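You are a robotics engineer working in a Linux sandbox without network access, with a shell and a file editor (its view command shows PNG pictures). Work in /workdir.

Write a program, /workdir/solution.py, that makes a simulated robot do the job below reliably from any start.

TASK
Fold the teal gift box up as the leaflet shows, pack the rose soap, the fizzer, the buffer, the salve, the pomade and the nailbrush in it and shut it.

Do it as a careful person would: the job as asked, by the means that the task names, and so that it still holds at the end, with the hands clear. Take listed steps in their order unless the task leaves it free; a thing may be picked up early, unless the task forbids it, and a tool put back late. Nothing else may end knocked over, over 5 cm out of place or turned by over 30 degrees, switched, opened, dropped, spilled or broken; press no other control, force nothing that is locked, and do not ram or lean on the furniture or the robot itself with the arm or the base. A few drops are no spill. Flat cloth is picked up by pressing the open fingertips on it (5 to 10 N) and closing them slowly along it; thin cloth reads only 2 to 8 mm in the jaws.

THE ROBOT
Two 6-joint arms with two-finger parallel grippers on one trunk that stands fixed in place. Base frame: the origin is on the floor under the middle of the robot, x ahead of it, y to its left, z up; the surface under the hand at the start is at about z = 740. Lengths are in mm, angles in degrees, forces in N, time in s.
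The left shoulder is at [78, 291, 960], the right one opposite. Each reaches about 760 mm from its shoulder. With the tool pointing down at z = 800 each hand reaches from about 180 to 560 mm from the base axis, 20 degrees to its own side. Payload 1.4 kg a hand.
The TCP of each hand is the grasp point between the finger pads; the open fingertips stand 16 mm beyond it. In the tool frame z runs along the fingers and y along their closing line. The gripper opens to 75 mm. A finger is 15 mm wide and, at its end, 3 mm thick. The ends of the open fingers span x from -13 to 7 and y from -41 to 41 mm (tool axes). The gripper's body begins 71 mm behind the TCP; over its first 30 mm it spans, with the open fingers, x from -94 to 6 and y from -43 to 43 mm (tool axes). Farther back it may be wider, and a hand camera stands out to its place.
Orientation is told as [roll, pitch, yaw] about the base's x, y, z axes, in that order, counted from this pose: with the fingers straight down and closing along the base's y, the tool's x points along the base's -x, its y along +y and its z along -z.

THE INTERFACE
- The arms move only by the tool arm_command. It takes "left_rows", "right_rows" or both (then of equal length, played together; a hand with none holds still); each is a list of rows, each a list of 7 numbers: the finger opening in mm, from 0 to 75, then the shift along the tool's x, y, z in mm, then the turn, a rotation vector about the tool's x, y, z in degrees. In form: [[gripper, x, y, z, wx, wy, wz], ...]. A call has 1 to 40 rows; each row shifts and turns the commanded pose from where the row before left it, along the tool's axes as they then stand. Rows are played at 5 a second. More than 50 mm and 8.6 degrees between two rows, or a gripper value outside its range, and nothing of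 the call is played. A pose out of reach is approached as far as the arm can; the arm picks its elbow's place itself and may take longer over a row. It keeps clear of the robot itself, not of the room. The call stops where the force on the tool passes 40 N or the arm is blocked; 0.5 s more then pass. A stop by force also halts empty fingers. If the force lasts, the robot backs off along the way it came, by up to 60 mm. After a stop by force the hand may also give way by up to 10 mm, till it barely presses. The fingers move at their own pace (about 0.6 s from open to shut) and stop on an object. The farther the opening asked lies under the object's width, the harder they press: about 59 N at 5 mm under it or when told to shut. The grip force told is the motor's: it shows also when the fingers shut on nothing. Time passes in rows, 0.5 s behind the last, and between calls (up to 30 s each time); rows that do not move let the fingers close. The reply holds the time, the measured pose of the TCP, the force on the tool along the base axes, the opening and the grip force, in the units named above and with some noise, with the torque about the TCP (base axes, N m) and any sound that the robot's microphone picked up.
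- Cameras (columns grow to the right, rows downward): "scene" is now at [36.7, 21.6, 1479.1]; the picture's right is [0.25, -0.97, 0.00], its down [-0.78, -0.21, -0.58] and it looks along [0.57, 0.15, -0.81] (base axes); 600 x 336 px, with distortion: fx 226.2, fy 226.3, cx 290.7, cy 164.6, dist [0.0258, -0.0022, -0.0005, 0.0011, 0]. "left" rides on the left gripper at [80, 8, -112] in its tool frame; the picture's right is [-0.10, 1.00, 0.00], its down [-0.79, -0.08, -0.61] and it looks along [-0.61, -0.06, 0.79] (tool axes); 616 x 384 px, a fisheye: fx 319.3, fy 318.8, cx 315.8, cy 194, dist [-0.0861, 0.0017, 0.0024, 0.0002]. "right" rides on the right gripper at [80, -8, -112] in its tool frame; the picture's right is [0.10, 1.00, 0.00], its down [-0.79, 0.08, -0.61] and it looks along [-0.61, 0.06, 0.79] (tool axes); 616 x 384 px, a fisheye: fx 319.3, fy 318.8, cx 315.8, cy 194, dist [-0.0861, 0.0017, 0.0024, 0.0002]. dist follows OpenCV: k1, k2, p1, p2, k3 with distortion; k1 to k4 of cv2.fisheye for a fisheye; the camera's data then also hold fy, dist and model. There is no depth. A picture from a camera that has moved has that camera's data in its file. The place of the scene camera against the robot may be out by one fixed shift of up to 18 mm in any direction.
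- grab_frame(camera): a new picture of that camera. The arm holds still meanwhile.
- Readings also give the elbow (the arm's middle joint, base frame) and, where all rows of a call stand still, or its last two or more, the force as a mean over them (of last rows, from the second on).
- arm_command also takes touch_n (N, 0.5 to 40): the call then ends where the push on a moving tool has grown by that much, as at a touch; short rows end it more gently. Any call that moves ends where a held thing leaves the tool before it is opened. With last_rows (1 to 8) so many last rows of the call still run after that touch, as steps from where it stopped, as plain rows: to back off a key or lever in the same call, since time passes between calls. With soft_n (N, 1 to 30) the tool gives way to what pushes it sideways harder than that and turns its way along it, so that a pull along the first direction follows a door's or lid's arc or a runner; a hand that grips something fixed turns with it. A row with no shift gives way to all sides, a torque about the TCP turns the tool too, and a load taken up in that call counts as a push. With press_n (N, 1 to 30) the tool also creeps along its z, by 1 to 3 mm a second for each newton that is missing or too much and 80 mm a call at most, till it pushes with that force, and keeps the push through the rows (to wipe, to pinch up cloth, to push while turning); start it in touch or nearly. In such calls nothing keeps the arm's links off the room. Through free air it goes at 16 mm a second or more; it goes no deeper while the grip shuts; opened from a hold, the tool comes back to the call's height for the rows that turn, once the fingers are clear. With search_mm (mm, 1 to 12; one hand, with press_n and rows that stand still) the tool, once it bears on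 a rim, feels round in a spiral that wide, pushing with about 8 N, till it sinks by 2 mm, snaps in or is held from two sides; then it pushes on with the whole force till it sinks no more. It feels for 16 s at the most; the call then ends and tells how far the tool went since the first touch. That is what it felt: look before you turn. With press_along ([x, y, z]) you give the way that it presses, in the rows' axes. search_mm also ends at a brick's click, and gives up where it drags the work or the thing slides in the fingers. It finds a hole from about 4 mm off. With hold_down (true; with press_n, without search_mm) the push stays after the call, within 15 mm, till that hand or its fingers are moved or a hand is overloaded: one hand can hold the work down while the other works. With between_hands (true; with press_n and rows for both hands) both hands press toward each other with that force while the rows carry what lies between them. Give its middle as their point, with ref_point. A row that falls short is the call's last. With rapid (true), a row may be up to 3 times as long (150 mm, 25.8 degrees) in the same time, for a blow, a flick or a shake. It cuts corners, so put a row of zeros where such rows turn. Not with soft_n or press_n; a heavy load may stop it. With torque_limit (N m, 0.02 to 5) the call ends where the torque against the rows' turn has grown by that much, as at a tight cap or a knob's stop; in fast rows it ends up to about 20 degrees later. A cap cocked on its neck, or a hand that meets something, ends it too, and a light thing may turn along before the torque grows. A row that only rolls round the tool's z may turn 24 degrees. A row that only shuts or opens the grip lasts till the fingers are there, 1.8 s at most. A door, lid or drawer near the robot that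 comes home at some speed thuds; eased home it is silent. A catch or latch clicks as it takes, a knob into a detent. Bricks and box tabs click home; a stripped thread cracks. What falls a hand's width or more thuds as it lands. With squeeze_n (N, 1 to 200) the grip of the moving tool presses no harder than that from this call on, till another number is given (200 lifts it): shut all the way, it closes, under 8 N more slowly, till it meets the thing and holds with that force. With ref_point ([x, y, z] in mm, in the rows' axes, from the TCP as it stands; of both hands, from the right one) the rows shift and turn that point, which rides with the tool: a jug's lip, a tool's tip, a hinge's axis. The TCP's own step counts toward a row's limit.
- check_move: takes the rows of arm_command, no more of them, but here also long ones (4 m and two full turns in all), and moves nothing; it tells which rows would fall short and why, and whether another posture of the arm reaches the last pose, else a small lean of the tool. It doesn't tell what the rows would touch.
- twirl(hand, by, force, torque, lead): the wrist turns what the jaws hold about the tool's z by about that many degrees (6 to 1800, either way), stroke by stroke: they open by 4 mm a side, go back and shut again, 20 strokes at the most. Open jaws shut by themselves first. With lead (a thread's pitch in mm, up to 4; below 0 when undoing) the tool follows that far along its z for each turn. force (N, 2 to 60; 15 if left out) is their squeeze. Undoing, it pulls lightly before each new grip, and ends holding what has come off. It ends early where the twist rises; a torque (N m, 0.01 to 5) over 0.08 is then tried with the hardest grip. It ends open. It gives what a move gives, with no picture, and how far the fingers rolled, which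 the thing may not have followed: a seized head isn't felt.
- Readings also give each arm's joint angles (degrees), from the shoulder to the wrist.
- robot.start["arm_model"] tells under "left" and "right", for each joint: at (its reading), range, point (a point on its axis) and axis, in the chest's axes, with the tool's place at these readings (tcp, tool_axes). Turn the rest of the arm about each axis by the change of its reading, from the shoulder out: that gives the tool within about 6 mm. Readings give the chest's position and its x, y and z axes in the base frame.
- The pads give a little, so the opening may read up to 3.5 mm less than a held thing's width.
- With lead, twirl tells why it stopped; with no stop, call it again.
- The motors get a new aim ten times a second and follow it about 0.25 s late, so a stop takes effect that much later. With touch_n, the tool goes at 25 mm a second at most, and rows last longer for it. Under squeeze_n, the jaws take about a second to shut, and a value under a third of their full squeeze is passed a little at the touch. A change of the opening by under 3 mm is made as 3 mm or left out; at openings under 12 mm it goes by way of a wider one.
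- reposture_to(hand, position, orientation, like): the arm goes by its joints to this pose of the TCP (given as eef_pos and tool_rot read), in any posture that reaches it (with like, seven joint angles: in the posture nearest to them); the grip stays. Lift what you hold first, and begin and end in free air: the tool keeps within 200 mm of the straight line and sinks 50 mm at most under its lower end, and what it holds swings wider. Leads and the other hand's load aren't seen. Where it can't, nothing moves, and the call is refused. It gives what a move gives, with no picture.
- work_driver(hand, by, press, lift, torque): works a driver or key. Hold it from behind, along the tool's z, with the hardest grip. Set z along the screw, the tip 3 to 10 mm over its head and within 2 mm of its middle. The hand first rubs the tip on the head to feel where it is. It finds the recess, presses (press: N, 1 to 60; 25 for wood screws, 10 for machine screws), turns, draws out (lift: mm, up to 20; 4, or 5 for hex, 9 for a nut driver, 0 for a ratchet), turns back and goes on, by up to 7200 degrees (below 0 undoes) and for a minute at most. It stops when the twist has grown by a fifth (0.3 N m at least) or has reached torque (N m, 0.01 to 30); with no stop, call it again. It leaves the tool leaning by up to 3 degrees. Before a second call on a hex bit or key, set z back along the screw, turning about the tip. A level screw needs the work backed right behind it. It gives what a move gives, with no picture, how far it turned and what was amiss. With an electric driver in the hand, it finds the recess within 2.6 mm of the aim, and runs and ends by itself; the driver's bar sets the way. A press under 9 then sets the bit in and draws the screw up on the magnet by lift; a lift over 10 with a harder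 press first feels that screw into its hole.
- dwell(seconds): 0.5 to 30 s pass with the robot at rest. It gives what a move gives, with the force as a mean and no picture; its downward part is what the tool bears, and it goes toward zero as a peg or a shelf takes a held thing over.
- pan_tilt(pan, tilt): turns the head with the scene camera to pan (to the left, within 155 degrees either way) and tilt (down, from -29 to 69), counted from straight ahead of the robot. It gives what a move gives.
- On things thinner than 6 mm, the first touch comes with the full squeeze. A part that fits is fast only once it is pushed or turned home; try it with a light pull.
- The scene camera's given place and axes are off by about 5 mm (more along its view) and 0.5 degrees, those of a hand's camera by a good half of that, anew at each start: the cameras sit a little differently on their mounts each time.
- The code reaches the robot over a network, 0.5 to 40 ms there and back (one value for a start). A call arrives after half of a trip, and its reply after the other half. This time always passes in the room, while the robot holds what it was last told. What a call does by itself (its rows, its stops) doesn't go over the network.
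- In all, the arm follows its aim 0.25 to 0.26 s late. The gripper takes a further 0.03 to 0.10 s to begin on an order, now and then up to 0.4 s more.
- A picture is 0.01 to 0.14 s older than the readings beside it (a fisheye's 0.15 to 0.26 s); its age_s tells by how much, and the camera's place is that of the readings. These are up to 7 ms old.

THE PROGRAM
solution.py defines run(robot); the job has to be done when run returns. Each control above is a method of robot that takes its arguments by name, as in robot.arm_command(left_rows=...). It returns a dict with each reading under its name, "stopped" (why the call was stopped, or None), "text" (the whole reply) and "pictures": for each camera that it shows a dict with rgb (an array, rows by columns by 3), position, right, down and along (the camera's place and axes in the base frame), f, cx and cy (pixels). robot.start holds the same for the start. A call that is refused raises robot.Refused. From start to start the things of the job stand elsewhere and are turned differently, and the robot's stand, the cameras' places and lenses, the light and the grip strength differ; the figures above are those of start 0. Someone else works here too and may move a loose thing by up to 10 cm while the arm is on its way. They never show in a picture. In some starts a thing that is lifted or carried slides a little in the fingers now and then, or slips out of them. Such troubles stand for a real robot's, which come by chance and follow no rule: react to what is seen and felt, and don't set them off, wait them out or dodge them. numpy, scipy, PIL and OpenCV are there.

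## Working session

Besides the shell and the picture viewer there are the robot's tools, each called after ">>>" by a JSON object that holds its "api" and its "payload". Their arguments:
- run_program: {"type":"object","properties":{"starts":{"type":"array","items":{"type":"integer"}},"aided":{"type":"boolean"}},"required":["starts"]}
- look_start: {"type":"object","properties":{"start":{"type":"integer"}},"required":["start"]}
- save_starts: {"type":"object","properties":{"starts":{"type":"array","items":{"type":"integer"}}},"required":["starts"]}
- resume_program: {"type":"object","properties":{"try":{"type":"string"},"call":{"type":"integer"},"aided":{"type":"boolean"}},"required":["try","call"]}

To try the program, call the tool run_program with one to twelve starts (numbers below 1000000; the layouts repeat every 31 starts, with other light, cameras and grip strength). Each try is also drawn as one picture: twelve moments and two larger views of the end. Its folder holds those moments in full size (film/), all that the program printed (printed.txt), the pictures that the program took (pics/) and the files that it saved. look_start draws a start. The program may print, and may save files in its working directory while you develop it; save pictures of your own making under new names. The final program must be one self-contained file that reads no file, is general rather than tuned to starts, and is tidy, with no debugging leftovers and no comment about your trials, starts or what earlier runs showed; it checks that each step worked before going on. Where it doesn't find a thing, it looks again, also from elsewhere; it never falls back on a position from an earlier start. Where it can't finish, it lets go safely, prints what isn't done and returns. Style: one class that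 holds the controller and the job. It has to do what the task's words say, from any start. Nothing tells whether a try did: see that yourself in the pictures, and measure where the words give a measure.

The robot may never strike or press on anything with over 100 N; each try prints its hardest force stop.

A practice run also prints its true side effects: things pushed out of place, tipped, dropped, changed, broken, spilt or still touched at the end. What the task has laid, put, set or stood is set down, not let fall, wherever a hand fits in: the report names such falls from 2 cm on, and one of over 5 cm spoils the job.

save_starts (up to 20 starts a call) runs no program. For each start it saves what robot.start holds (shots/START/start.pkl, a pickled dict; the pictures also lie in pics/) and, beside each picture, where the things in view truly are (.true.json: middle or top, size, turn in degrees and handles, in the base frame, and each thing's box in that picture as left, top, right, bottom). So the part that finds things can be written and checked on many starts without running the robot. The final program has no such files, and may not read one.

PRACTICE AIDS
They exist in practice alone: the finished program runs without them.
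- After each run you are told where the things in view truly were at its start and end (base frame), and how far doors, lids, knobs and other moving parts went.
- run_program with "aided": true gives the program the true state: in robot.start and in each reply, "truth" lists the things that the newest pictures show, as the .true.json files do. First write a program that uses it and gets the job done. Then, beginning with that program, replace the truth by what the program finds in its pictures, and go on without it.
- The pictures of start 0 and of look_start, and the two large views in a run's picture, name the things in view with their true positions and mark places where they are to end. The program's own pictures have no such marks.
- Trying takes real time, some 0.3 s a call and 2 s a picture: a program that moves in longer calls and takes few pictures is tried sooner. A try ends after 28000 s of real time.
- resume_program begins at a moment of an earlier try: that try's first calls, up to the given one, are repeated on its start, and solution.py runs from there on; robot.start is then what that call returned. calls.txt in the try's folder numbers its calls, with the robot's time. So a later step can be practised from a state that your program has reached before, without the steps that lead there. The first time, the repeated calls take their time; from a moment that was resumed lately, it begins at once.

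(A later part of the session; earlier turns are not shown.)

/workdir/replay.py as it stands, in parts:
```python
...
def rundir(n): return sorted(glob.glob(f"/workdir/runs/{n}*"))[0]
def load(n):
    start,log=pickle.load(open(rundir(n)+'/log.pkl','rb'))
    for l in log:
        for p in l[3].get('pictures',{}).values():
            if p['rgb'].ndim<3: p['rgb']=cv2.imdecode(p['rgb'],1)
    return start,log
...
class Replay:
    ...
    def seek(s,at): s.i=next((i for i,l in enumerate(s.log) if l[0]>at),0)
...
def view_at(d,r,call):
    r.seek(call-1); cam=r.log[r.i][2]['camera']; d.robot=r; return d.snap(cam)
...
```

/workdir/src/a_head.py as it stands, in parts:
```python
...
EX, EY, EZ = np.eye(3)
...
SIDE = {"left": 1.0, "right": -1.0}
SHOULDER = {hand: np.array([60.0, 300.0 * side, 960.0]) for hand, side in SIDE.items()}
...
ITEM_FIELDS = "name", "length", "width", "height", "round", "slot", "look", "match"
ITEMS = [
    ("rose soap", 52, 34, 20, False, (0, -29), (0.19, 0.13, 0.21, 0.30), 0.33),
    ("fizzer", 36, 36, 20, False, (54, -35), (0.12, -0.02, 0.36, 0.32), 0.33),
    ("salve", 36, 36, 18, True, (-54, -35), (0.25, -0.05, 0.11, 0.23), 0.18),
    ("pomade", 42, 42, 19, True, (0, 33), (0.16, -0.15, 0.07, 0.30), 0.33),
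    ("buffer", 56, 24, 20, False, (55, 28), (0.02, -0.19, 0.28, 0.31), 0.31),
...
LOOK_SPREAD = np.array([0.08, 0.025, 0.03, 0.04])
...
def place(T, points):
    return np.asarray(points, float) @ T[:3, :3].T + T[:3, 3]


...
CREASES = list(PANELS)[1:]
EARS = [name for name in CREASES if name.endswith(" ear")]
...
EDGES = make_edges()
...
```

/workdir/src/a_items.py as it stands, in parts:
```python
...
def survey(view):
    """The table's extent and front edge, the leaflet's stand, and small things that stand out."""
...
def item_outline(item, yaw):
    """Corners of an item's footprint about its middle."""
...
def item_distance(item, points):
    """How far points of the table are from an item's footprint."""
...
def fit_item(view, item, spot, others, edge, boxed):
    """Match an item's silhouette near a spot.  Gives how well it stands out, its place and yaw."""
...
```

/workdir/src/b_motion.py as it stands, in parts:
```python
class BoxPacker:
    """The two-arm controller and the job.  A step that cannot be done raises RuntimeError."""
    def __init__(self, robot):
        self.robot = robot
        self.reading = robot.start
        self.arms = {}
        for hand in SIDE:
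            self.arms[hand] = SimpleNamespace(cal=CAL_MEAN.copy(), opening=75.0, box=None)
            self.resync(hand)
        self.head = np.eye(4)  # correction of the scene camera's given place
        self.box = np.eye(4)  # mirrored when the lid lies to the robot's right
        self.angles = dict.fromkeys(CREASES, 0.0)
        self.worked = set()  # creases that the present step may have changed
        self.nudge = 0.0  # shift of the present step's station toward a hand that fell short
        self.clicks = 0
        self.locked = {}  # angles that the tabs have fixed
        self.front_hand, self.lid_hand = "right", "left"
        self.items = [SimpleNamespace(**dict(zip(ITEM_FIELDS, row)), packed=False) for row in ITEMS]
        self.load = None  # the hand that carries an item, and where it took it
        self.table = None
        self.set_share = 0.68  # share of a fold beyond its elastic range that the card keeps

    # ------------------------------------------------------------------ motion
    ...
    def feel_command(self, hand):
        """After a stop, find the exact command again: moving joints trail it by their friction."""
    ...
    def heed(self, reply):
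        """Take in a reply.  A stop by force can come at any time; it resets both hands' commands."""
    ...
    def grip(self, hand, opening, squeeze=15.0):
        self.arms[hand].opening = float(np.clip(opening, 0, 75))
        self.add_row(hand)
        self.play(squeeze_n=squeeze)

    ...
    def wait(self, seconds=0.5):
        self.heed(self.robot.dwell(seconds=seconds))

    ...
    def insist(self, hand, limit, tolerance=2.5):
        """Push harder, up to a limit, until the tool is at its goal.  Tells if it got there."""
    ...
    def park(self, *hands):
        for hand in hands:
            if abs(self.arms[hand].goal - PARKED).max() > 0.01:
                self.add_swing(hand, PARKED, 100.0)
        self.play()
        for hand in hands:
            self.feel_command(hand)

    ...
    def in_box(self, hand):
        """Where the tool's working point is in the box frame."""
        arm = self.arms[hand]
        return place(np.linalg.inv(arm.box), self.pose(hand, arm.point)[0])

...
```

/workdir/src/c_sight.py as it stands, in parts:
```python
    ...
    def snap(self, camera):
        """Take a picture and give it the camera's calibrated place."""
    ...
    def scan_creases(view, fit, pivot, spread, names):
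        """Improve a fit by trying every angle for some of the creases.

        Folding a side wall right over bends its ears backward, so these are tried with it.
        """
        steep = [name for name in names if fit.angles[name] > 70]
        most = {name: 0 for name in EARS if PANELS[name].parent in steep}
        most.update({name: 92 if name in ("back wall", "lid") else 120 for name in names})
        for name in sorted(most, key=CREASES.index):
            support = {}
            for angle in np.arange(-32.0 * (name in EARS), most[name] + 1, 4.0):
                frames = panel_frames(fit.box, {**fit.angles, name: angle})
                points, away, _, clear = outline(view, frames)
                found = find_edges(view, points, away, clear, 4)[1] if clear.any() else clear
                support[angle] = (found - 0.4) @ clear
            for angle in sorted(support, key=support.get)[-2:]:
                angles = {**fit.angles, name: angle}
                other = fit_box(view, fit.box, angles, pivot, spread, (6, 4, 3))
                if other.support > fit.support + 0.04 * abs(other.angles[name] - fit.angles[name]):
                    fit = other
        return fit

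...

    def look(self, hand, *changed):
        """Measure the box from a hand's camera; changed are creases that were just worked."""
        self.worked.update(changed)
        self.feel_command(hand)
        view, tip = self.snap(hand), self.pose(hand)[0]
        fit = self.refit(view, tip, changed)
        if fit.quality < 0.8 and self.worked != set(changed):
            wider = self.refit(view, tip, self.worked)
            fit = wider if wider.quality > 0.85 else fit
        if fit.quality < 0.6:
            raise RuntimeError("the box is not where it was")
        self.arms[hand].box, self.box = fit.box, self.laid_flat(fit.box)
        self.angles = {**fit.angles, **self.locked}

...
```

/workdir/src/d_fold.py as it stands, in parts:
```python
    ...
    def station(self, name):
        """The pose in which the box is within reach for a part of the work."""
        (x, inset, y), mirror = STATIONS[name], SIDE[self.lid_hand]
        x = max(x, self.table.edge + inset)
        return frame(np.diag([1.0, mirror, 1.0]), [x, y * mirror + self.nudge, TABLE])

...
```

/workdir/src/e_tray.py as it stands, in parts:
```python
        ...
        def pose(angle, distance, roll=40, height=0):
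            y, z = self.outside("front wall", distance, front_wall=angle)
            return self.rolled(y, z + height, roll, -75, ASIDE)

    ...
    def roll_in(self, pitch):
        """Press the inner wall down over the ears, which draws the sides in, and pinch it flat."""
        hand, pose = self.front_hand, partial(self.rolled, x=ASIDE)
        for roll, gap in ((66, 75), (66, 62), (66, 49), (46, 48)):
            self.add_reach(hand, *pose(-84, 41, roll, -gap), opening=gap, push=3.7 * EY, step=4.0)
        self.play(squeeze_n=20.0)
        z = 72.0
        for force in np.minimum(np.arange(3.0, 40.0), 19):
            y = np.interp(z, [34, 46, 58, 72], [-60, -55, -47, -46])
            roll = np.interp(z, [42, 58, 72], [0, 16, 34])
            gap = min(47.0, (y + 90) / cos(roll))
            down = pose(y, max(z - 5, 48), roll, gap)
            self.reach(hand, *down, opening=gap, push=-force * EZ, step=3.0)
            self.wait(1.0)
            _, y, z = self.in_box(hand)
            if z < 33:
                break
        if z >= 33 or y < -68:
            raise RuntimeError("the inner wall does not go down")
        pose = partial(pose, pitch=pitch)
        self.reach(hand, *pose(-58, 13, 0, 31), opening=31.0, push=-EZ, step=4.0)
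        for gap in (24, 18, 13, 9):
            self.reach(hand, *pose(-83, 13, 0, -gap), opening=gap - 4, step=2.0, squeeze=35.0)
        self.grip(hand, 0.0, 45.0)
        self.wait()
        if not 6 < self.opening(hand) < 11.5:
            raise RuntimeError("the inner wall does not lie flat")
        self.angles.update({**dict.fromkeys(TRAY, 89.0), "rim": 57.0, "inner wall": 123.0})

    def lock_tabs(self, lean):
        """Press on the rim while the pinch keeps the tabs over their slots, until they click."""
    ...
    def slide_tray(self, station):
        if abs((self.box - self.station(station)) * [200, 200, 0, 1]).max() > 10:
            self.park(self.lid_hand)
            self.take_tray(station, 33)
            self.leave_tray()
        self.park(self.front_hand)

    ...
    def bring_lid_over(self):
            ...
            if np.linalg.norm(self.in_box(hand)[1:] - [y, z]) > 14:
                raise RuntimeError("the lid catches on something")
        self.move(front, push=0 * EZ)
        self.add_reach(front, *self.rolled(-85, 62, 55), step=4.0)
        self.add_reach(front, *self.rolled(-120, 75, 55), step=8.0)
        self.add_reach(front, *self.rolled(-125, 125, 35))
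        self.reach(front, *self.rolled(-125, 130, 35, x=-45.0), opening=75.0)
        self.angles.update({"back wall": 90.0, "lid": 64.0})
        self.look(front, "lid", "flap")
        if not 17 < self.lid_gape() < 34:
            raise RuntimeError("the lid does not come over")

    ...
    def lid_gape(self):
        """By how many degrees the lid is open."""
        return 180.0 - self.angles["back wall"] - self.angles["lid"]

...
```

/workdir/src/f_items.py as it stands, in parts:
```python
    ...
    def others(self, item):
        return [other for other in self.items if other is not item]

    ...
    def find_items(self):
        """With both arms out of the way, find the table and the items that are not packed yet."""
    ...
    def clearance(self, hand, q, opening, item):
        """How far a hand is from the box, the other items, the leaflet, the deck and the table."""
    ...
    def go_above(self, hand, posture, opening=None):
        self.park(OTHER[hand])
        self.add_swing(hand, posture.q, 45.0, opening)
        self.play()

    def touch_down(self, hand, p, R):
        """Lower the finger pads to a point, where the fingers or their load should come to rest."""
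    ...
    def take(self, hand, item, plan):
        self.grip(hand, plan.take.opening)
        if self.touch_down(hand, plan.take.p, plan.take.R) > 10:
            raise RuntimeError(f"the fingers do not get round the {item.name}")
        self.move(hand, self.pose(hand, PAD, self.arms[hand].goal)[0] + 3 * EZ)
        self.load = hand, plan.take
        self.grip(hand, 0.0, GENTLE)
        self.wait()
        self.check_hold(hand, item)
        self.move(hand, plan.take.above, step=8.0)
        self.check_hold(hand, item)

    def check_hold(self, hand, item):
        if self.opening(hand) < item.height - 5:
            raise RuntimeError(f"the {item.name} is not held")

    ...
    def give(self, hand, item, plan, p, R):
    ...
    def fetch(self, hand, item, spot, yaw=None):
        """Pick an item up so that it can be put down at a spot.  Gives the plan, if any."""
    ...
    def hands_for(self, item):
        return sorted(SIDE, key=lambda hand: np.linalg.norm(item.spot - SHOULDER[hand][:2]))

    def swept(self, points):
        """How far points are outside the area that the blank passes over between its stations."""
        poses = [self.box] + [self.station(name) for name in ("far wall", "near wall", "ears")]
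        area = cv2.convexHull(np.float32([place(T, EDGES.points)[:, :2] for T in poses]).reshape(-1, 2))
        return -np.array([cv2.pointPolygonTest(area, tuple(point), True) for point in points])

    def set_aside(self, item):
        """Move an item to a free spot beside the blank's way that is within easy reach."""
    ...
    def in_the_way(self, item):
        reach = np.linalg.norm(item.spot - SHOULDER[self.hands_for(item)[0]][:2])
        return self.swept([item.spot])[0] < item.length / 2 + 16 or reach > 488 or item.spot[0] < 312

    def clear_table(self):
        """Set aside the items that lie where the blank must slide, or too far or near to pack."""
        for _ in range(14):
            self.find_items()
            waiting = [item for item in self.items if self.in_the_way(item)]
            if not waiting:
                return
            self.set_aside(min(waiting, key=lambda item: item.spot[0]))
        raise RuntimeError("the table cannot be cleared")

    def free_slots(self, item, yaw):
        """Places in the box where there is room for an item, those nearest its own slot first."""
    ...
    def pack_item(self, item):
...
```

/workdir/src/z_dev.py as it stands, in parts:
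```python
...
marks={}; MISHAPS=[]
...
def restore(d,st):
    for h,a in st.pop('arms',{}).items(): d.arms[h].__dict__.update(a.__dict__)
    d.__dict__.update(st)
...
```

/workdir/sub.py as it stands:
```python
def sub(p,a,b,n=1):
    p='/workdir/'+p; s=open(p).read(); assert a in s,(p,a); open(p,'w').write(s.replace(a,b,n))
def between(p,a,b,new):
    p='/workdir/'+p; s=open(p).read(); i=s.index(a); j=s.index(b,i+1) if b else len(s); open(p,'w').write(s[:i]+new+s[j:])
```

View /workdir/v/a.png

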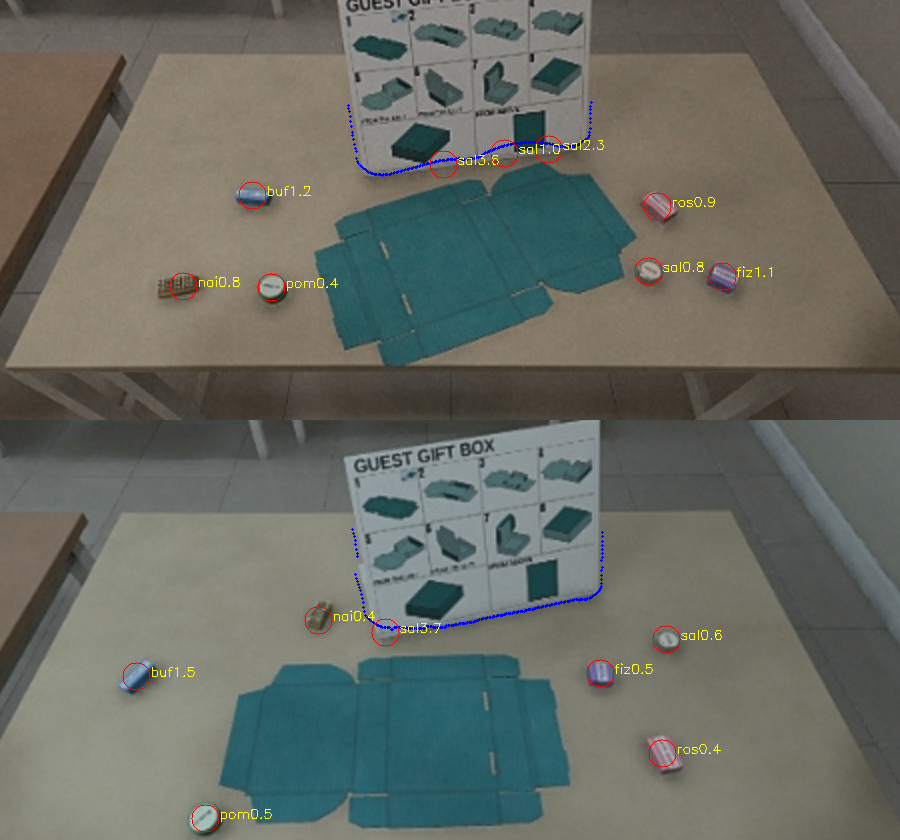

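```bash
cd /workdir && cat > ed.py <<'E'
from sub import *
p='src/f_items.py'
between(p,'    def find_items(self):','    def clearance(','''    def find_items(self):
        """Find the table and the items that are not packed yet.  Gives those that are missing."""
        self.park(*SIDE)
        missing = [item for item in self.items if not item.packed]
        for pan, tilt in ((0, 54), (28, 54), (-28, 54), (0, 42), (0, 68)):
            if not missing:
                break
            self.heed(self.robot.pan_tilt(pan=pan, tilt=tilt))
            view = self.snap("scene")
            table = survey(view)
            self.table = self.table or table
            matches = [
                (np.linalg.norm((look - item.look) / LOOK_SPREAD), spot, item)
                for (spot, look), item in product(zip(table.spots, table.looks), missing)
            ]
            matches += [(5.9, item.spot, item) for item in missing if self.boxed(item.spot)]
            for unlikeness, spot, item in sorted(matches, key=lambda match: match[0]):
                placed = [other for other in self.items if other not in missing]
                free = all(item_distance(other, spot) > 8 for other in placed)
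                if item in missing and free and unlikeness < 6:
                    score, *found = self.match(view, item, spot, placed)
                    if score > 0.28 + 0.008 * unlikeness:
                        item.spot, item.yaw = found
                        missing.remove(item)
        return missing

    def inspect(self, hand, item):
        """Measure an item's place from a hand's camera."""
        self.feel_command(hand)
        view = self.snap(hand)
        score, *found = self.match(view, item, item.spot, self.others(item))
        if score < item.match:
            raise RuntimeError(f"the {item.name} is not where it was")
        item.spot, item.yaw = found

''')
between(p,'    def match(self','    def find_items','''    def boxed(self, points):
        """Whether points of the table lie within the tray's walls."""
        inside = abs((points - self.box[:2, 3]) @ self.box[:2, :2]) < [96, 80]
        return bool(self.locked) and inside.all()

    def match(self, view, item, spot, others):
        return fit_item(view, item, spot, others, self.table.edge, self.boxed(spot))

''')
between(p,'    def swept(self','    def set_aside','''    def swept(self, points):
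        """How far points are outside the area that the blank passes over between its stations."""
        poses = [self.station(name) for name in ("far wall", "near wall", "ears")]
        poses += [] if self.locked else [self.box]
        area = cv2.convexHull(np.float32(np.vstack([place(T, EDGES.points)[:, :2] for T in poses])))
        return -np.array([cv2.pointPolygonTest(area, tuple(point), True) for point in points])

''')
between(p,'    def in_the_way(self','    def free_slots','''    def in_the_way(self, item):
        reach = np.linalg.norm(item.spot - SHOULDER[self.hands_for(item)[0]][:2])
        covered = self.swept([item.spot])[0] < item.length / 2 + 16
        return covered or reach > 488 or item.spot[0] < 312

    def clear_table(self):
        """Set aside the items that lie where the box must slide, or too far or near to pack."""
        for _ in range(14):
            for item in self.find_items():
                raise RuntimeError(f"the {item.name} cannot be found")
            loose = [item for item in self.items if not (item.packed or self.boxed(item.spot))]
            waiting = [item for item in loose if self.in_the_way(item)]
            if not waiting:
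                return
            self.set_aside(min(waiting, key=lambda item: item.spot[0]))
        raise RuntimeError("the table cannot be cleared")

    def uncover(self):
        """Draw the tray back from items that its lid hides or hems in, and set them aside."""
        self.slide_tray("flap")
        self.clear_table()
        self.slide_tray("packing")

''')
between(p,'    def pack_item(self',None,'''    def pack_item(self, item):
        """Put an item into a free slot.  Tells if a hand could reach both."""
        yaw = 90 + np.degrees(np.arctan2(self.box[1, 0], self.box[0, 0]))
        slots = list(self.free_slots(item, yaw))[:30:2]
        for slot, hand in product(slots, self.hands_for(item)):
            plan = self.fetch(hand, item, place(self.box, slot)[:2], yaw)
            if plan:
                before = self.box[:3, :3]
                self.go_above(hand, plan.give)
                self.check_hold(hand, item)
                self.look(hand)
                p, R = place(self.arms[hand].box, slot), self.box[:3, :3] @ before.T @ plan.give.R
                self.give(hand, item, plan, p, R)
                return True
        return False

    def pack(self):
        self.slide_tray("packing")
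        if self.find_items():
            self.uncover()
        for item in sorted(self.items, key=lambda item: (self.hands_for(item), -item.slot[0])):
            if not (item.packed or self.boxed(item.spot) or self.pack_item(item)):
                if self.in_the_way(item):
                    self.uncover()
                else:
                    self.set_aside(item)
                self.pack_item(item)
            item.packed = item.packed or self.boxed(item.spot)
            if not item.packed:
                raise RuntimeError(f"the {item.name} is not in the box")
        self.park(*SIDE)
''')
E
PYTHONPATH=. python3 ed.py; cat vl.py; python3 vl.py 089_start46 1340:lid,1372:lid 1.3
```

```text
"""vl.py run call[,call..] [scale]: redo looks offline and draw them"""
from replay import *
run_=sys.argv[1]; ims=[]
M=pickle.load(open(rundir(run_)+'/marks.pkl','rb'))
for c in sys.argv[2].split(','):
    c,*ch=c.split(':'); c=int(c); ch=[x.replace('_',' ') for x in ch]
    r=Replay(run_); d=BoxPacker(r); st=pickle.loads(M.get(str(c-2)) or M[str(c-4)]); st.pop('n'); restore(d,st)
    d.feel_command=lambda h:0; v=view_at(d,r,c); r.seek(c-1)
    try: d.look(v.camera,*ch)
    except RuntimeError as e: print(e)
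    print(c,'q%.2f'%d.fit.quality,{k:round(a) for k,a in d.fit.angles.items() if abs(a)>2})
    ims.append(draw(v,d.fit.box,d.fit.angles,sc=float(sys.argv[3]) if len(sys.argv)>3 else 1.2))
tile(ims,min(2,len(ims)))
1340 q0.96 {'front wall': 89, 'rim': 90, 'inner wall': 90, 'back wall': 85, 'lid': 94, 'flap': 88, 'near wall': 90, 'near front ear': 90, 'near back ear': 92, 'near wing': 91, 'far wall': 90, 'far front ear': 90, 'far back ear': 93, 'far wing': 93}
1372 q0.96 {'front wall': 89, 'rim': 90, 'inner wall': 90, 'back wall': 85, 'lid': 89, 'flap': 88, 'near wall': 90, 'near front ear': 90, 'near back ear': 92, 'near wing': 91, 'far wall': 90, 'far front ear': 90, 'far back ear': 93, 'far wing': 93}
```

View /workdir/v/a.png

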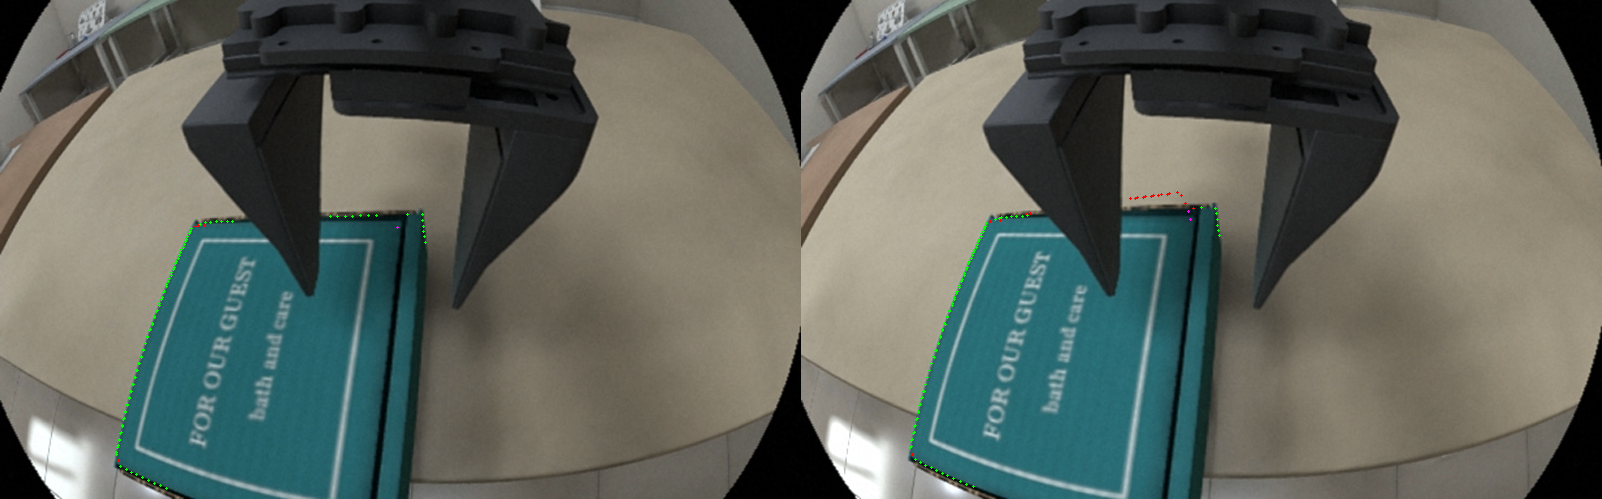

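```bash
cd /workdir && cat > ed.py <<'E'
from sub import *
p='src/c_sight.py'
sub(p,'''        most.update({name: 92 if name in ("back wall", "lid") else 120 for name in names})
        for name in sorted(most, key=CREASES.index):
            support = {}
            for angle in np.arange(-32.0 * (name in EARS), most[name] + 1, 4.0):
''','''        most.update(dict.fromkeys(names, 120))
        for name in sorted(most, key=CREASES.index):
            shut = {"back wall": 92, "lid": min(181 - fit.angles["back wall"], 97)}
            support = {}
            for angle in np.arange(shut.get(name, most[name]), -33 if name in EARS else -2, -4.0):
''')
sub('src/b_motion.py','''        self.items = [SimpleNamespace(**dict(zip(ITEM_FIELDS, row)), packed=False) for row in ITEMS]
''','''        self.items = [
            SimpleNamespace(**dict(zip(ITEM_FIELDS, row)), spot=np.zeros(2), yaw=0.0, packed=False)
            for row in ITEMS
        ]
''')
E
PYTHONPATH=. python3 ed.py; cat > t24.py <<'E'
from replay import *
for dn in sorted(glob.glob('runs/08[789]*'))[int(sys.argv[1])::2]:
    tr=open(dn+'/trace.txt').read()
    calls=re.findall(r'look (\d+) . q[\d.]+ lid~(\d+)\((\d+)\)( flap)?',tr)
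    if not calls: continue
    M=pickle.load(open(dn+'/marks.pkl','rb')); r=Replay(dn[5:]); o=[]
    for c,was,true,fl in calls:
        c=int(c); d=BoxPacker(r); st=pickle.loads(M.get(str(c-2)) or M[str(c-4)]); st.pop('n'); restore(d,st)
        d.feel_command=lambda h:0; v=view_at(d,r,c); r.seek(c-1); d.look(v.camera,'lid',*['flap']*bool(fl))
        o.append('%d q%.2f %.0f+%.0f gape %.1f (was %s true %s)'%(c,d.fit.quality,d.angles['back wall'],d.angles['lid'],d.lid_gape(),was,true))
    print(dn[5:],*o,sep=' | ')
E
python3 t24.py 0 > /tmp/o0 & python3 t24.py 1; wait; cat /tmp/o0
```

```text
087_start33 | 1111 q0.99 90+66 gape 24.2 (was 66 true 65) | 1140 q0.97 85+94 gape 1.1 (was 96 true 94)
088_start16 | 1191 q0.99 91+65 gape 24.4 (was 65 true 65) | 1217 q0.97 85+94 gape 1.0 (was 93 true 93)
088_start25 | 1078 q1.00 90+67 gape 23.0 (was 67 true 66) | 1104 q0.95 85+95 gape -0.2 (was 94 true 95)Traceback (most recent call last):
  File "/workdir/t24.py", line 9, in <module>
    d.feel_command=lambda h:0; v=view_at(d,r,c); r.seek(c-1); d.look(v.camera,'lid',*['flap']*bool(fl))
                                                              ~~~~~~^^^^^^^^^^^^^^^^^^^^^^^^^^^^^^^^^^^
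  File "<string>", line 1033, in look
RuntimeError: the box is not where it was
Traceback (most recent call last):
  File "/workdir/t24.py", line 9, in <module>
    d.feel_command=lambda h:0; v=view_at(d,r,c); r.seek(c-1); d.look(v.camera,'lid',*['flap']*bool(fl))
                                                              ~~~~~~^^^^^^^^^^^^^^^^^^^^^^^^^^^^^^^^^^^
  File "<string>", line 1033, in look
RuntimeError: the box is not where it was
```

```bash
cd /workdir && sed -i "s/r.seek(c-1); d.look(v.camera,'lid',\*\['flap'\]\*bool(fl))/r.seek(c-1)\n        with suppress(RuntimeError): d.look(v.camera,'lid',*['flap']*bool(fl))/" t24.py && (python3 t24.py 0 > /tmp/o0 & python3 t24.py 1; wait; cat /tmp/o0) | cut -c1-330; grep -n "shut.get" src/c_sight.py
```

```text
087_start33 | 1111 q0.99 90+66 gape 24.2 (was 66 true 65) | 1140 q0.97 85+94 gape 1.1 (was 96 true 94)
088_start16 | 1191 q0.99 91+65 gape 24.4 (was 65 true 65) | 1217 q0.97 85+94 gape 1.0 (was 93 true 93)
088_start25 | 1078 q1.00 90+67 gape 23.0 (was 67 true 66) | 1104 q0.95 85+95 gape -0.2 (was 94 true 95)
088_start29 | 1339 q0.00 90+64 gape 26.0 (was 82 true 64) | 1376 q0.97 91+67 gape 22.5 (was 67 true 67) | 1424 q0.95 91+67 gape 22.2 (was 67 true 67) | 1446 q0.90 86+98 gape -3.5 (was 94 true 93)
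089_start34 | 1075 q0.82 91+64 gape 25.0 (was 64 true 64) | 1099 q0.97 86+94 gape -0.3 (was 95 true 94)
089_start37 | 1241 q0.88 91+65 gape 23.8 (was 65 true 66) | 1266 q0.98 86+95 gape -1.2 (was 96 true 95)
089_start46 | 1313 q0.86 91+64 gape 25.1 (was 64 true 64) | 1340 q0.96 85+94 gape 0.8 (was 88 true 94) | 1348 q0.96 85+98 gape -3.3 (was 89 true 94) | 1356 q0.96 85+98 gape -3.3 (was 88 true 94) | 1372 q0.95 85+98 gape -2.7 (was 94 true 94)
089_start52 | 1044 q0.88 91+64 gape 24.6 (was 64 true 65) | 1066 q0.98 86+94 gape 0.9 (was 94 true 94)
087_start21 | 1126 q0.59 90+64 gape 26.0 (was 41 true 41)
087_start59 | 1168 q1.00 90+64 gape 26.1 (was 64 true 63) | 1198 q0.87 79+78 gape 22.4 (was 76 true 71) | 1234 q0.80 89+71 gape 20.1 (was 68 true 72) | 1263 q0.88 81+76 gape 23.5 (was 73 true 70) | 1299 q0.99 91+50 gape 39.1 (was 49 true 58) | 1349 q0.85 91+51 gape 38.3 (was 52 true 58) | 1400 q0.92 90+57 gape 33.1 (was 57 true 
088_start13 | 1240 q1.00 91+66 gape 23.2 (was 67 true 66) | 1286 q0.97 90+69 gape 21.0 (was 69 true 68) | 1317 q0.97 86+94 gape -0.1 (was 94 true 95)
088_start18 | 1239 q0.94 91+67 gape 22.3 (was 67 true 67) | 1261 q0.94 86+93 gape 1.0 (was 93 true 93)
088_start27 | 1167 q1.00 90+64 gape 26.5 (was 64 true 63) | 1193 q0.97 86+93 gape 1.0 (was 98 true 93)
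089_start32 | 1004 q0.79 91+64 gape 24.7 (was 64 true 64) | 1032 q0.97 86+94 gape -0.1 (was 95 true 94)
089_start36 | 1306 q0.92 91+64 gape 25.0 (was 64 true 64) | 1335 q0.94 85+94 gape 1.0 (was 94 true 95)
089_start40 | 1135 q0.60 90+64 gape 26.0 (was 64 true 64) | 1161 q0.97 86+98 gape -4.5 (was 92 true 95)
089_start45 | 1111 q0.87 91+64 gape 24.3 (was 64 true 65) | 1135 q0.95 86+99 gape -4.9 (was 94 true 94)
089_start50 | 1137 q0.71 92+62 gape 25.5 (was 63 true 64) | 1165 q0.97 86+96 gape -2.1 (was 96 true 93)
76:            for angle in np.arange(shut.get(name, most[name]), -33 if name in EARS else -2, -4.0):
```

```bash
cd /workdir && grep -h 'flap~.*' runs/089*/trace.txt | grep lid~ | cut -c1-50 | tr '\n' ';'; python3 vl.py 089_start40 1135:lid:flap 1.2 && cp v/a.png v/b.png && python3 vl.py 089_start50 1137:lid:flap 1.2 && python3 -c "
import cv2,numpy as np
cv2.imwrite('v/a.png',np.hstack([cv2.imread('v/b.png'),cv2.imread('v/a.png')]))"; sed -n 300,487p src/a_head.py
```

```text
 look 1004 r q0.80 lid~64(64) flap~53(54) ; look 1075 r q0.80 lid~64(64) flap~53(53) ; look 1306 l q0.92 lid~64(64) flap~57(58) ; look 1241 r q0.89 lid~65(66) flap~53(53) ; look 1135 r q0.77 lid~64(64) flap~52(53) ; look 1111 r q0.87 lid~64(65) flap~54(54) ; look 1313 r q0.86 lid~64(64) flap~55(56) ; look 1137 r q0.72 lid~63(64) flap~52(53) ; look 1044 r q0.86 lid~64(65) flap~53(54) ;the box is not where it was
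1135 q0.60 {'front wall': 90, 'rim': 90, 'inner wall': 90, 'back wall': 91, 'lid': 64, 'flap': 52, 'near wall': 90, 'near front ear': 90, 'near back ear': 94, 'near wing': 91, 'far wall': 90, 'far front ear': 90, 'far back ear': 93, 'far wing': 89}
1137 q0.71 {'front wall': 89, 'rim': 90, 'inner wall': 90, 'back wall': 92, 'lid': 62, 'flap': 52, 'near wall': 89, 'near front ear': 90, 'near back ear': 93, 'near wing': 91, 'far wall': 90, 'far front ear': 90, 'far back ear': 92, 'far wing': 96}
        creased=(beyond < 0).all(1).any(0),
        planes=planes,
        carried=carried,
    )


EDGES = make_edges()


def card_points(frames):
    """Points along the outlines of all panels."""
    T = np.array(list(frames.values()))[EDGES.owners]
    return np.einsum("nij,nj->ni", T[:, :3, :3], EDGES.points) + T[:, :3, 3]


def card_distance(frames, points):
    """How far points are at least from the nearest panel."""
    planes = EDGES.planes @ np.linalg.inv(list(frames.values()))
    return (planes[..., :3] @ points.T + planes[..., 3:]).max(1).min(0)


def cast(eye, rays, frames):
    """Distance along each ray to each panel, infinite for a miss."""
    planes = EDGES.planes @ np.linalg.inv(list(frames.values()))
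    slope = planes[..., :3] @ rays.T
    t = -(planes @ [*eye, 1.0])[..., None] / (slope + 1e-12)
    enter = np.where(slope < 0, t, 0.0).max(1)
    leave = np.where(slope >= 0, t, np.inf).min(1)
    return np.where(enter < leave, enter, np.inf)


def project(view, points):
    """Pixels of points of the room."""
    X = (np.asarray(points, float) - view.eye) @ view.axes
    k = view.distortion
    if view.fisheye:
        r = np.hypot(X[..., 0], X[..., 1]) + 1e-9
        t = np.minimum(np.arctan2(r, X[..., 2]), 1.5)
        flat = X[..., :2] * (t * np.polyval([*k[3::-1], 1], t * t) / r)[..., None]
    else:
        x, y = (X[..., i] / np.maximum(X[..., 2], 1) for i in (0, 1))
        r2 = np.minimum(x * x + y * y, 4)
        gain = np.polyval([k[4], k[1], k[0], 1], r2) + 2 * (k[2] * y + k[3] * x)
        flat = np.stack([x * gain + k[3] * r2, y * gain + k[2] * r2], -1)
    return flat * view.focal + view.centre


def sight_lines(view, pixels):
    """Unit rays through pixels, in the room's axes."""
    pixels = np.asarray(pixels, float).reshape(-1, 1, 2)
    K = np.diag([*view.focal, 1.0])
    K[:2, 2] = view.centre
    if view.fisheye:
        flat = cv2.fisheye.undistortPoints(pixels, K, view.distortion[:4])
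    else:
        flat = cv2.undistortPoints(pixels, K, view.distortion)
    return unit(np.column_stack([flat[:, 0], np.ones(len(flat))])) @ view.axes.T


def at_height(view, rays, z):
    return view.eye + rays * ((z - view.eye[2]) / np.minimum(rays[:, 2], -1e-3))[:, None]


def sample(image, pixels):
    pixels = pixels.astype(np.float32)
    return cv2.remap(image, pixels[..., 0], pixels[..., 1], cv2.INTER_LINEAR, None, 1)


def unhidden(view, rays):
    """Which rays lie in the picture and pass clear of the robot's arms and deck."""
    pixels = project(view, view.eye + 100 * rays)
    inside = ((pixels > 5) & (pixels < np.array(view.rgb.shape[1::-1]) - 6)).all(1)
    offsets = view.arms[:, :3] - view.eye
    distances = np.linalg.norm(offsets, axis=1)
    outside = distances > view.arms[:, 3] + 15
    widths = (view.arms[outside, 3] + 2) / distances[outside] + 0.01
    hidden = (rays @ unit(offsets[outside]).T > np.sqrt(1 - widths**2)).any(1)
    if not view.fisheye:
        hidden |= at_height(view, rays, DECK_Z)[:, 0] < DECK_X
    return inside & ~hidden & (rays @ view.axes[:, 2] > 0.5)


def outline(view, frames):
    """The points where teal should be seen to end, at the background or at a dark cut edge.

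    Gives the points, the directions away from the teal, the panels they move with and
    whether the end is a clear one rather than a thin line between two teal faces.
    """
    T, middle = np.array(list(frames.values()))[EDGES.owners], card_points(frames)
    shown = unhidden(view, unit(middle - view.eye))
    shown[0] |= not shown.any()  # OpenCV takes no empty arrays
    T, middle, owners = T[shown], middle[shown], EDGES.owners[shown]
    side = np.einsum("nij,nj->ni", T[:, :3, :3], EDGES.normals[shown])
    rays, distances = unit(middle - view.eye), np.linalg.norm(middle - view.eye, axis=1)
    facing = (rays * T[:, :3, 2]).sum(1)
    face = -T[:, :3, 2] * np.sign(facing)[:, None] * CARD / 2
    away = unit(np.cross(np.cross(side, face), rays) + 1e-9)
    away *= np.sign((away * (side - face * ((rays * side).sum(1) < 0)[:, None])).sum(1))[:, None]
    cut = np.maximum(-2 * (away * face).sum(1), 0) / distances
    inside, brink, *behind = (
        cast(view.eye, unit(middle + face - view.eye) + away * gap[:, None], frames).min(0)
        for gap in (0 * cut - 0.022, 0 * cut - 0.008, cut + 0.003, cut + 0.014)
    )
    seen, wide = np.min(behind, 0) > distances + 10, cut * view.focal[0] > 3.5
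    lit = sample(view.rgb, project(view, middle + face - 2 * away)[None])[0].max(1) > DARK
    shaded = (face[:, 2] < 0.1) & (not view.fisheye)
    creased, alone = EDGES.creased[shown], np.isinf(behind).all(0)
    bare = np.isfinite(inside) & (np.minimum(inside, brink) > 0.85 * distances)
    first = seen & lit & ~shaded & bare & (alone | ~creased)
    second = seen & (wide | shaded) & np.isfinite(behind).all(0) & ~creased
    face[creased & (cut > 0)] *= -1
    return (
        np.vstack([(middle + face)[first], (middle - face)[second]]),
        np.vstack([away[first], -away[second]]),
        np.r_[owners[first], owners[second]],
        np.r_[(wide | alone)[first], wide[second]],
    )


def find_edges(view, points, away, free, reach):
    """Look across each expected edge for the real one.  Gives its pixel and if it was found."""
    pixels = project(view, points)
    across = unit(project(view, points + away) - pixels)
    steps = np.arange(-reach - 3, reach + 3.1, 0.5)
    lines = pixels[:, None] + across[:, None] * steps[:, None]
    tint, teal = sample(view.rgb, lines) @ [-1.0, 0.5, 0.5], sample(view.teal, lines) > 0.5
    drop = tint[:, 4:-8] - tint[:, 8:-4]
    drop = np.where(free[:, None], drop, abs(drop))
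    peak = (drop >= np.roll(drop, 1, 1)) & (drop >= np.roll(drop, -1, 1))
    contrast = np.minimum(drop / (abs(tint[:, :-12]) + 10), 0.6)
    ends = teal[:, :-12] & ~(teal[:, 12:] & free[:, None])
    score = contrast * (ends & peak & (contrast > 0.2))
    best = (score / (1 + (steps[6:-6] / reach) ** 2)).argmax(1)
    rows = np.arange(len(best))
    near = tint[rows[:, None], best[:, None] + np.arange(13)]
    slope = np.diff(near, axis=1) * (near[:, 8] - near[:, 4])[:, None]
    slope = np.maximum(slope - 0.4 * slope.max(1)[:, None], 0) + 1e-9
    offset = steps[best] + slope @ (np.arange(12) * 0.5 + 0.25) / slope.sum(1)
    return pixels + across * offset[:, None], score[rows, best] > 0


def fit_box(view, box, angles, pivot, spread, reaches):
    """Fit the box's pose and crease angles to its edges in one picture.

    spread is how far the guess may be out: three shifts, three turns about pivot, then the
    creases.  reaches are the search distances in pixels, from coarse to fine.
    """
    change = np.zeros(len(spread))
    fit = SimpleNamespace()
    for reach in (*reaches, None):
        R = turn(change[3:6])
        fit.box = frame(R, pivot + change[:3] - R @ pivot) @ box
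        fit.angles = {n: angles[n] + d for n, d in zip(CREASES, change[6:])}
        if reach is None:
            return fit
        frames = panel_frames(fit.box, fit.angles)
        points, away, owners, free = outline(view, frames)
        fit.quality = fit.support = 0.0
        if free.sum() < 25:
            return fit
        pixels, found = find_edges(view, points, away, free, reach)
        found &= free | (reach <= 4)
        if found.sum() < 20:
            return fit
        expected = free.sum()
        points, away, owners, free = points[found], away[found], owners[found], free[found]
        error = (sight_lines(view, pixels[found]) - unit(points - view.eye)) * away
        error = error.sum(1) * view.focal[0]
        gain = away * (view.focal[0] / np.linalg.norm(points - view.eye, axis=1))[:, None]
        J = [*gain.T, *np.radians(np.cross(points - pivot, gain)).T]
        for name, carried in zip(CREASES, EDGES.carried[owners].T):
            T = frames[name]
            arm = points - place(T, PANELS[name].crease)
            axis = np.cross(T[:3, :3] @ PANELS[name].outward, T[:3, 2])
            J.append(np.radians(np.cross(arm, gain) @ axis) * carried)
        J = np.array(J).T
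        step = np.zeros(len(spread))
        for scale in reach * np.array([1.0, 0.5, 0.25, 0.25]):
            weight = np.where(free, 1.0, 0.3) / (1 + ((error - J @ step) / scale) ** 2) ** 2
            fit.information = J.T @ (J * weight[:, None]) * (3 / reach)
            total = fit.information + np.diag(spread**-2.0)
            pull = J.T @ (weight * error) * (3 / reach) - change / spread**2
            step = np.linalg.solve(total, pull)
        change += step
        fit.quality = (free & (abs(error - J @ step) < 1.5)).sum() / expected
        fit.support = (fit.quality - 0.4) * expected
```

View /workdir/v/a.png

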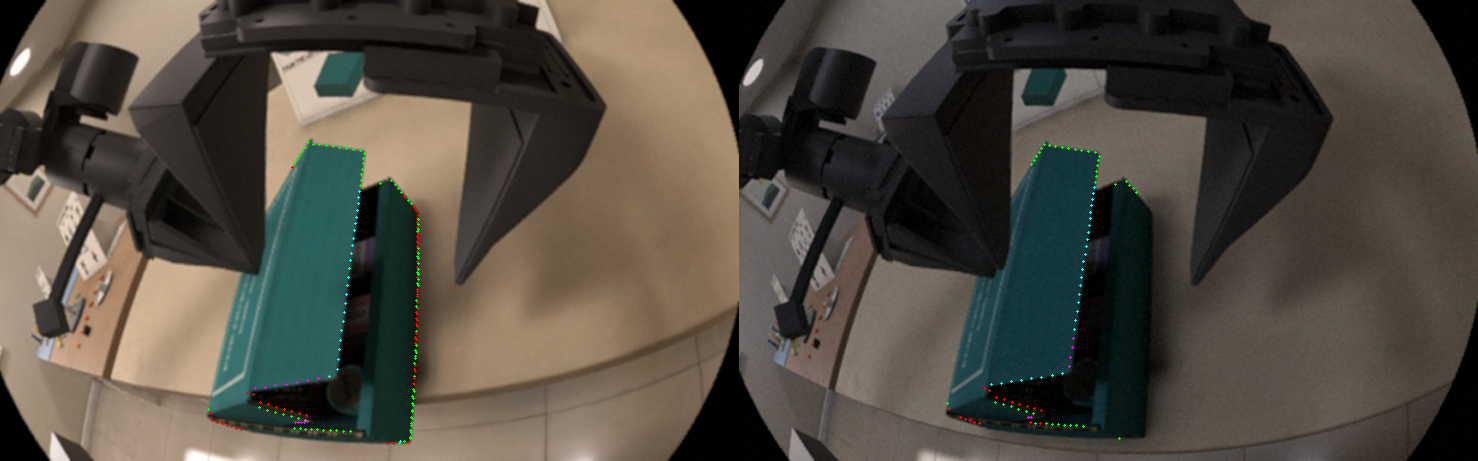

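```bash
cd /workdir && cat > ed.py <<'E'
from sub import *
p='src/c_sight.py'
sub(p,'def look(self, hand, *changed):','def look(self, hand, *changed, least=0.6):')
sub(p,'if fit.quality < 0.6:','if fit.quality < least:')
p='src/e_tray.py'
sub(p,'self.look(front, "lid", "flap")','self.look(front, "lid", "flap", least=0.45)')
sub(p,'''        self.grip(hand, 0.0, 45.0)
        self.wait()
        if not 6''','''        self.grip(hand, 0.0, 45.0)
        if self.in_box(hand)[2] > 24:  # so high a pinch lets the tabs swing away from their slots
            self.reach(hand, *pose(-84, 13, 0, -17), opening=17.0, step=2.0)
            self.insist(hand, 9.0, 7.0)
            self.reach(hand, *pose(-83, 13, 0, -9), opening=0.0, push=-EZ, step=2.0)
        self.wait()
        if not 6''')
p='src/f_items.py'
sub(p,'''        self.check_hold(hand, item)
        self.touch_down(hand, p, R)
''','''        self.check_hold(hand, item)
        item.spot, item.yaw = p[:2], plan.give.heading - plan.across
        self.touch_down(hand, p, R)
''')
sub(p,'''step=8.0)
        item.spot, item.yaw = p[:2], plan.give.heading - plan.across
''','''step=8.0)
''')
between(p,'    def pack(self):',None,'''    def is_in(self, item):
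        return item.packed or self.boxed(item.spot + item_outline(item, item.yaw))

    def pack(self):
        self.slide_tray("packing")
        if self.find_items():
            self.uncover()
        for item in sorted(self.items, key=lambda item: (self.hands_for(item), -item.slot[0])):
            if not self.is_in(item) and not self.pack_item(item):
                if self.in_the_way(item):
                    self.uncover()
                else:
                    self.set_aside(item)
                self.pack_item(item)
            item.packed = self.is_in(item)
            if not item.packed:
                raise RuntimeError(f"the {item.name} is not in the box")
        self.park(*SIDE)
''')
sub(p,'''            loose = [item for item in self.items if not (item.packed or self.boxed(item.spot))]
            waiting = [item for item in loose if self.in_the_way(item)]
''','''            waiting = [item for item in self.items if self.in_the_way(item)]
''')
sub(p,"        return covered or reach > 488 or item.spot[0] < 312\n","        return (covered or reach > 488 or item.spot[0] < 312) and not self.is_in(item)\n")
E
PYTHONPATH=. python3 ed.py; cat > t23.py <<'E'
from replay import *
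for run_,n in (('089_start53',1130),('089_start45',961),('089_start50',968)):
    M=pickle.load(open(rundir(run_)+'/marks.pkl','rb')); r=Replay(run_); K=sorted(int(k) for k in M if k.isdigit())
    d=BoxPacker(r); st=pickle.loads(M[str(min(c for c in K if c>n))]); st.pop('n'); restore(d,st); r.seek(n)
    view=d.snap('scene'); T={t['name']:t for t in r.log[r.i-1][3]['truth']}; tb=survey(view)
    for i in d.items:
        if not i.packed: continue
        k=np.linalg.norm(tb.spots-i.spot,axis=1).argmin()
        o=[d.match(view,i,i.spot+s,d.others(i)) for s in ([0,0],[25,-25])]
        far=i.spot*0+d.box[:2,3]+[-55,27]
        print(run_,i.name,'d%.0f u%.1f'%(np.linalg.norm(tb.spots[k]-i.spot),np.linalg.norm((tb.looks[k]-i.look)/LOOK_SPREAD)),['%.2f e%.0f'%(a[0],np.linalg.norm(a[1]-T[i.name]['centre'][:2]-d.off)) for a in o],'empty slot %.2f'%d.match(view,i,far,d.items[:5])[0])
E
python3 t23.py
```

```text
089_start53 rose soap d9 u4.9 ['0.92 e2', '0.92 e2'] empty slot 0.06
089_start53 fizzer d48 u8.5 ['0.89 e1', '0.89 e1'] empty slot 0.05
089_start53 salve d54 u7.8 ['0.45 e1', '0.45 e1'] empty slot 0.04
089_start53 pomade d4 u1307.2 ['0.72 e1', '0.72 e1'] empty slot 0.03
089_start53 buffer d9 u8.5 ['0.54 e3', '0.54 e3'] empty slot 0.07
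089_start45 pomade d5 u1667.4 ['0.69 e2', '0.69 e2'] empty slot 0.00
089_start45 buffer d6 u6.2 ['0.68 e0', '0.68 e0'] empty slot 0.00
089_start50 pomade d4 u1245.7 ['0.56 e5', '0.56 e5'] empty slot 0.00
089_start50 buffer d6 u8.2 ['0.57 e4', '0.57 e4'] empty slot 0.00
```

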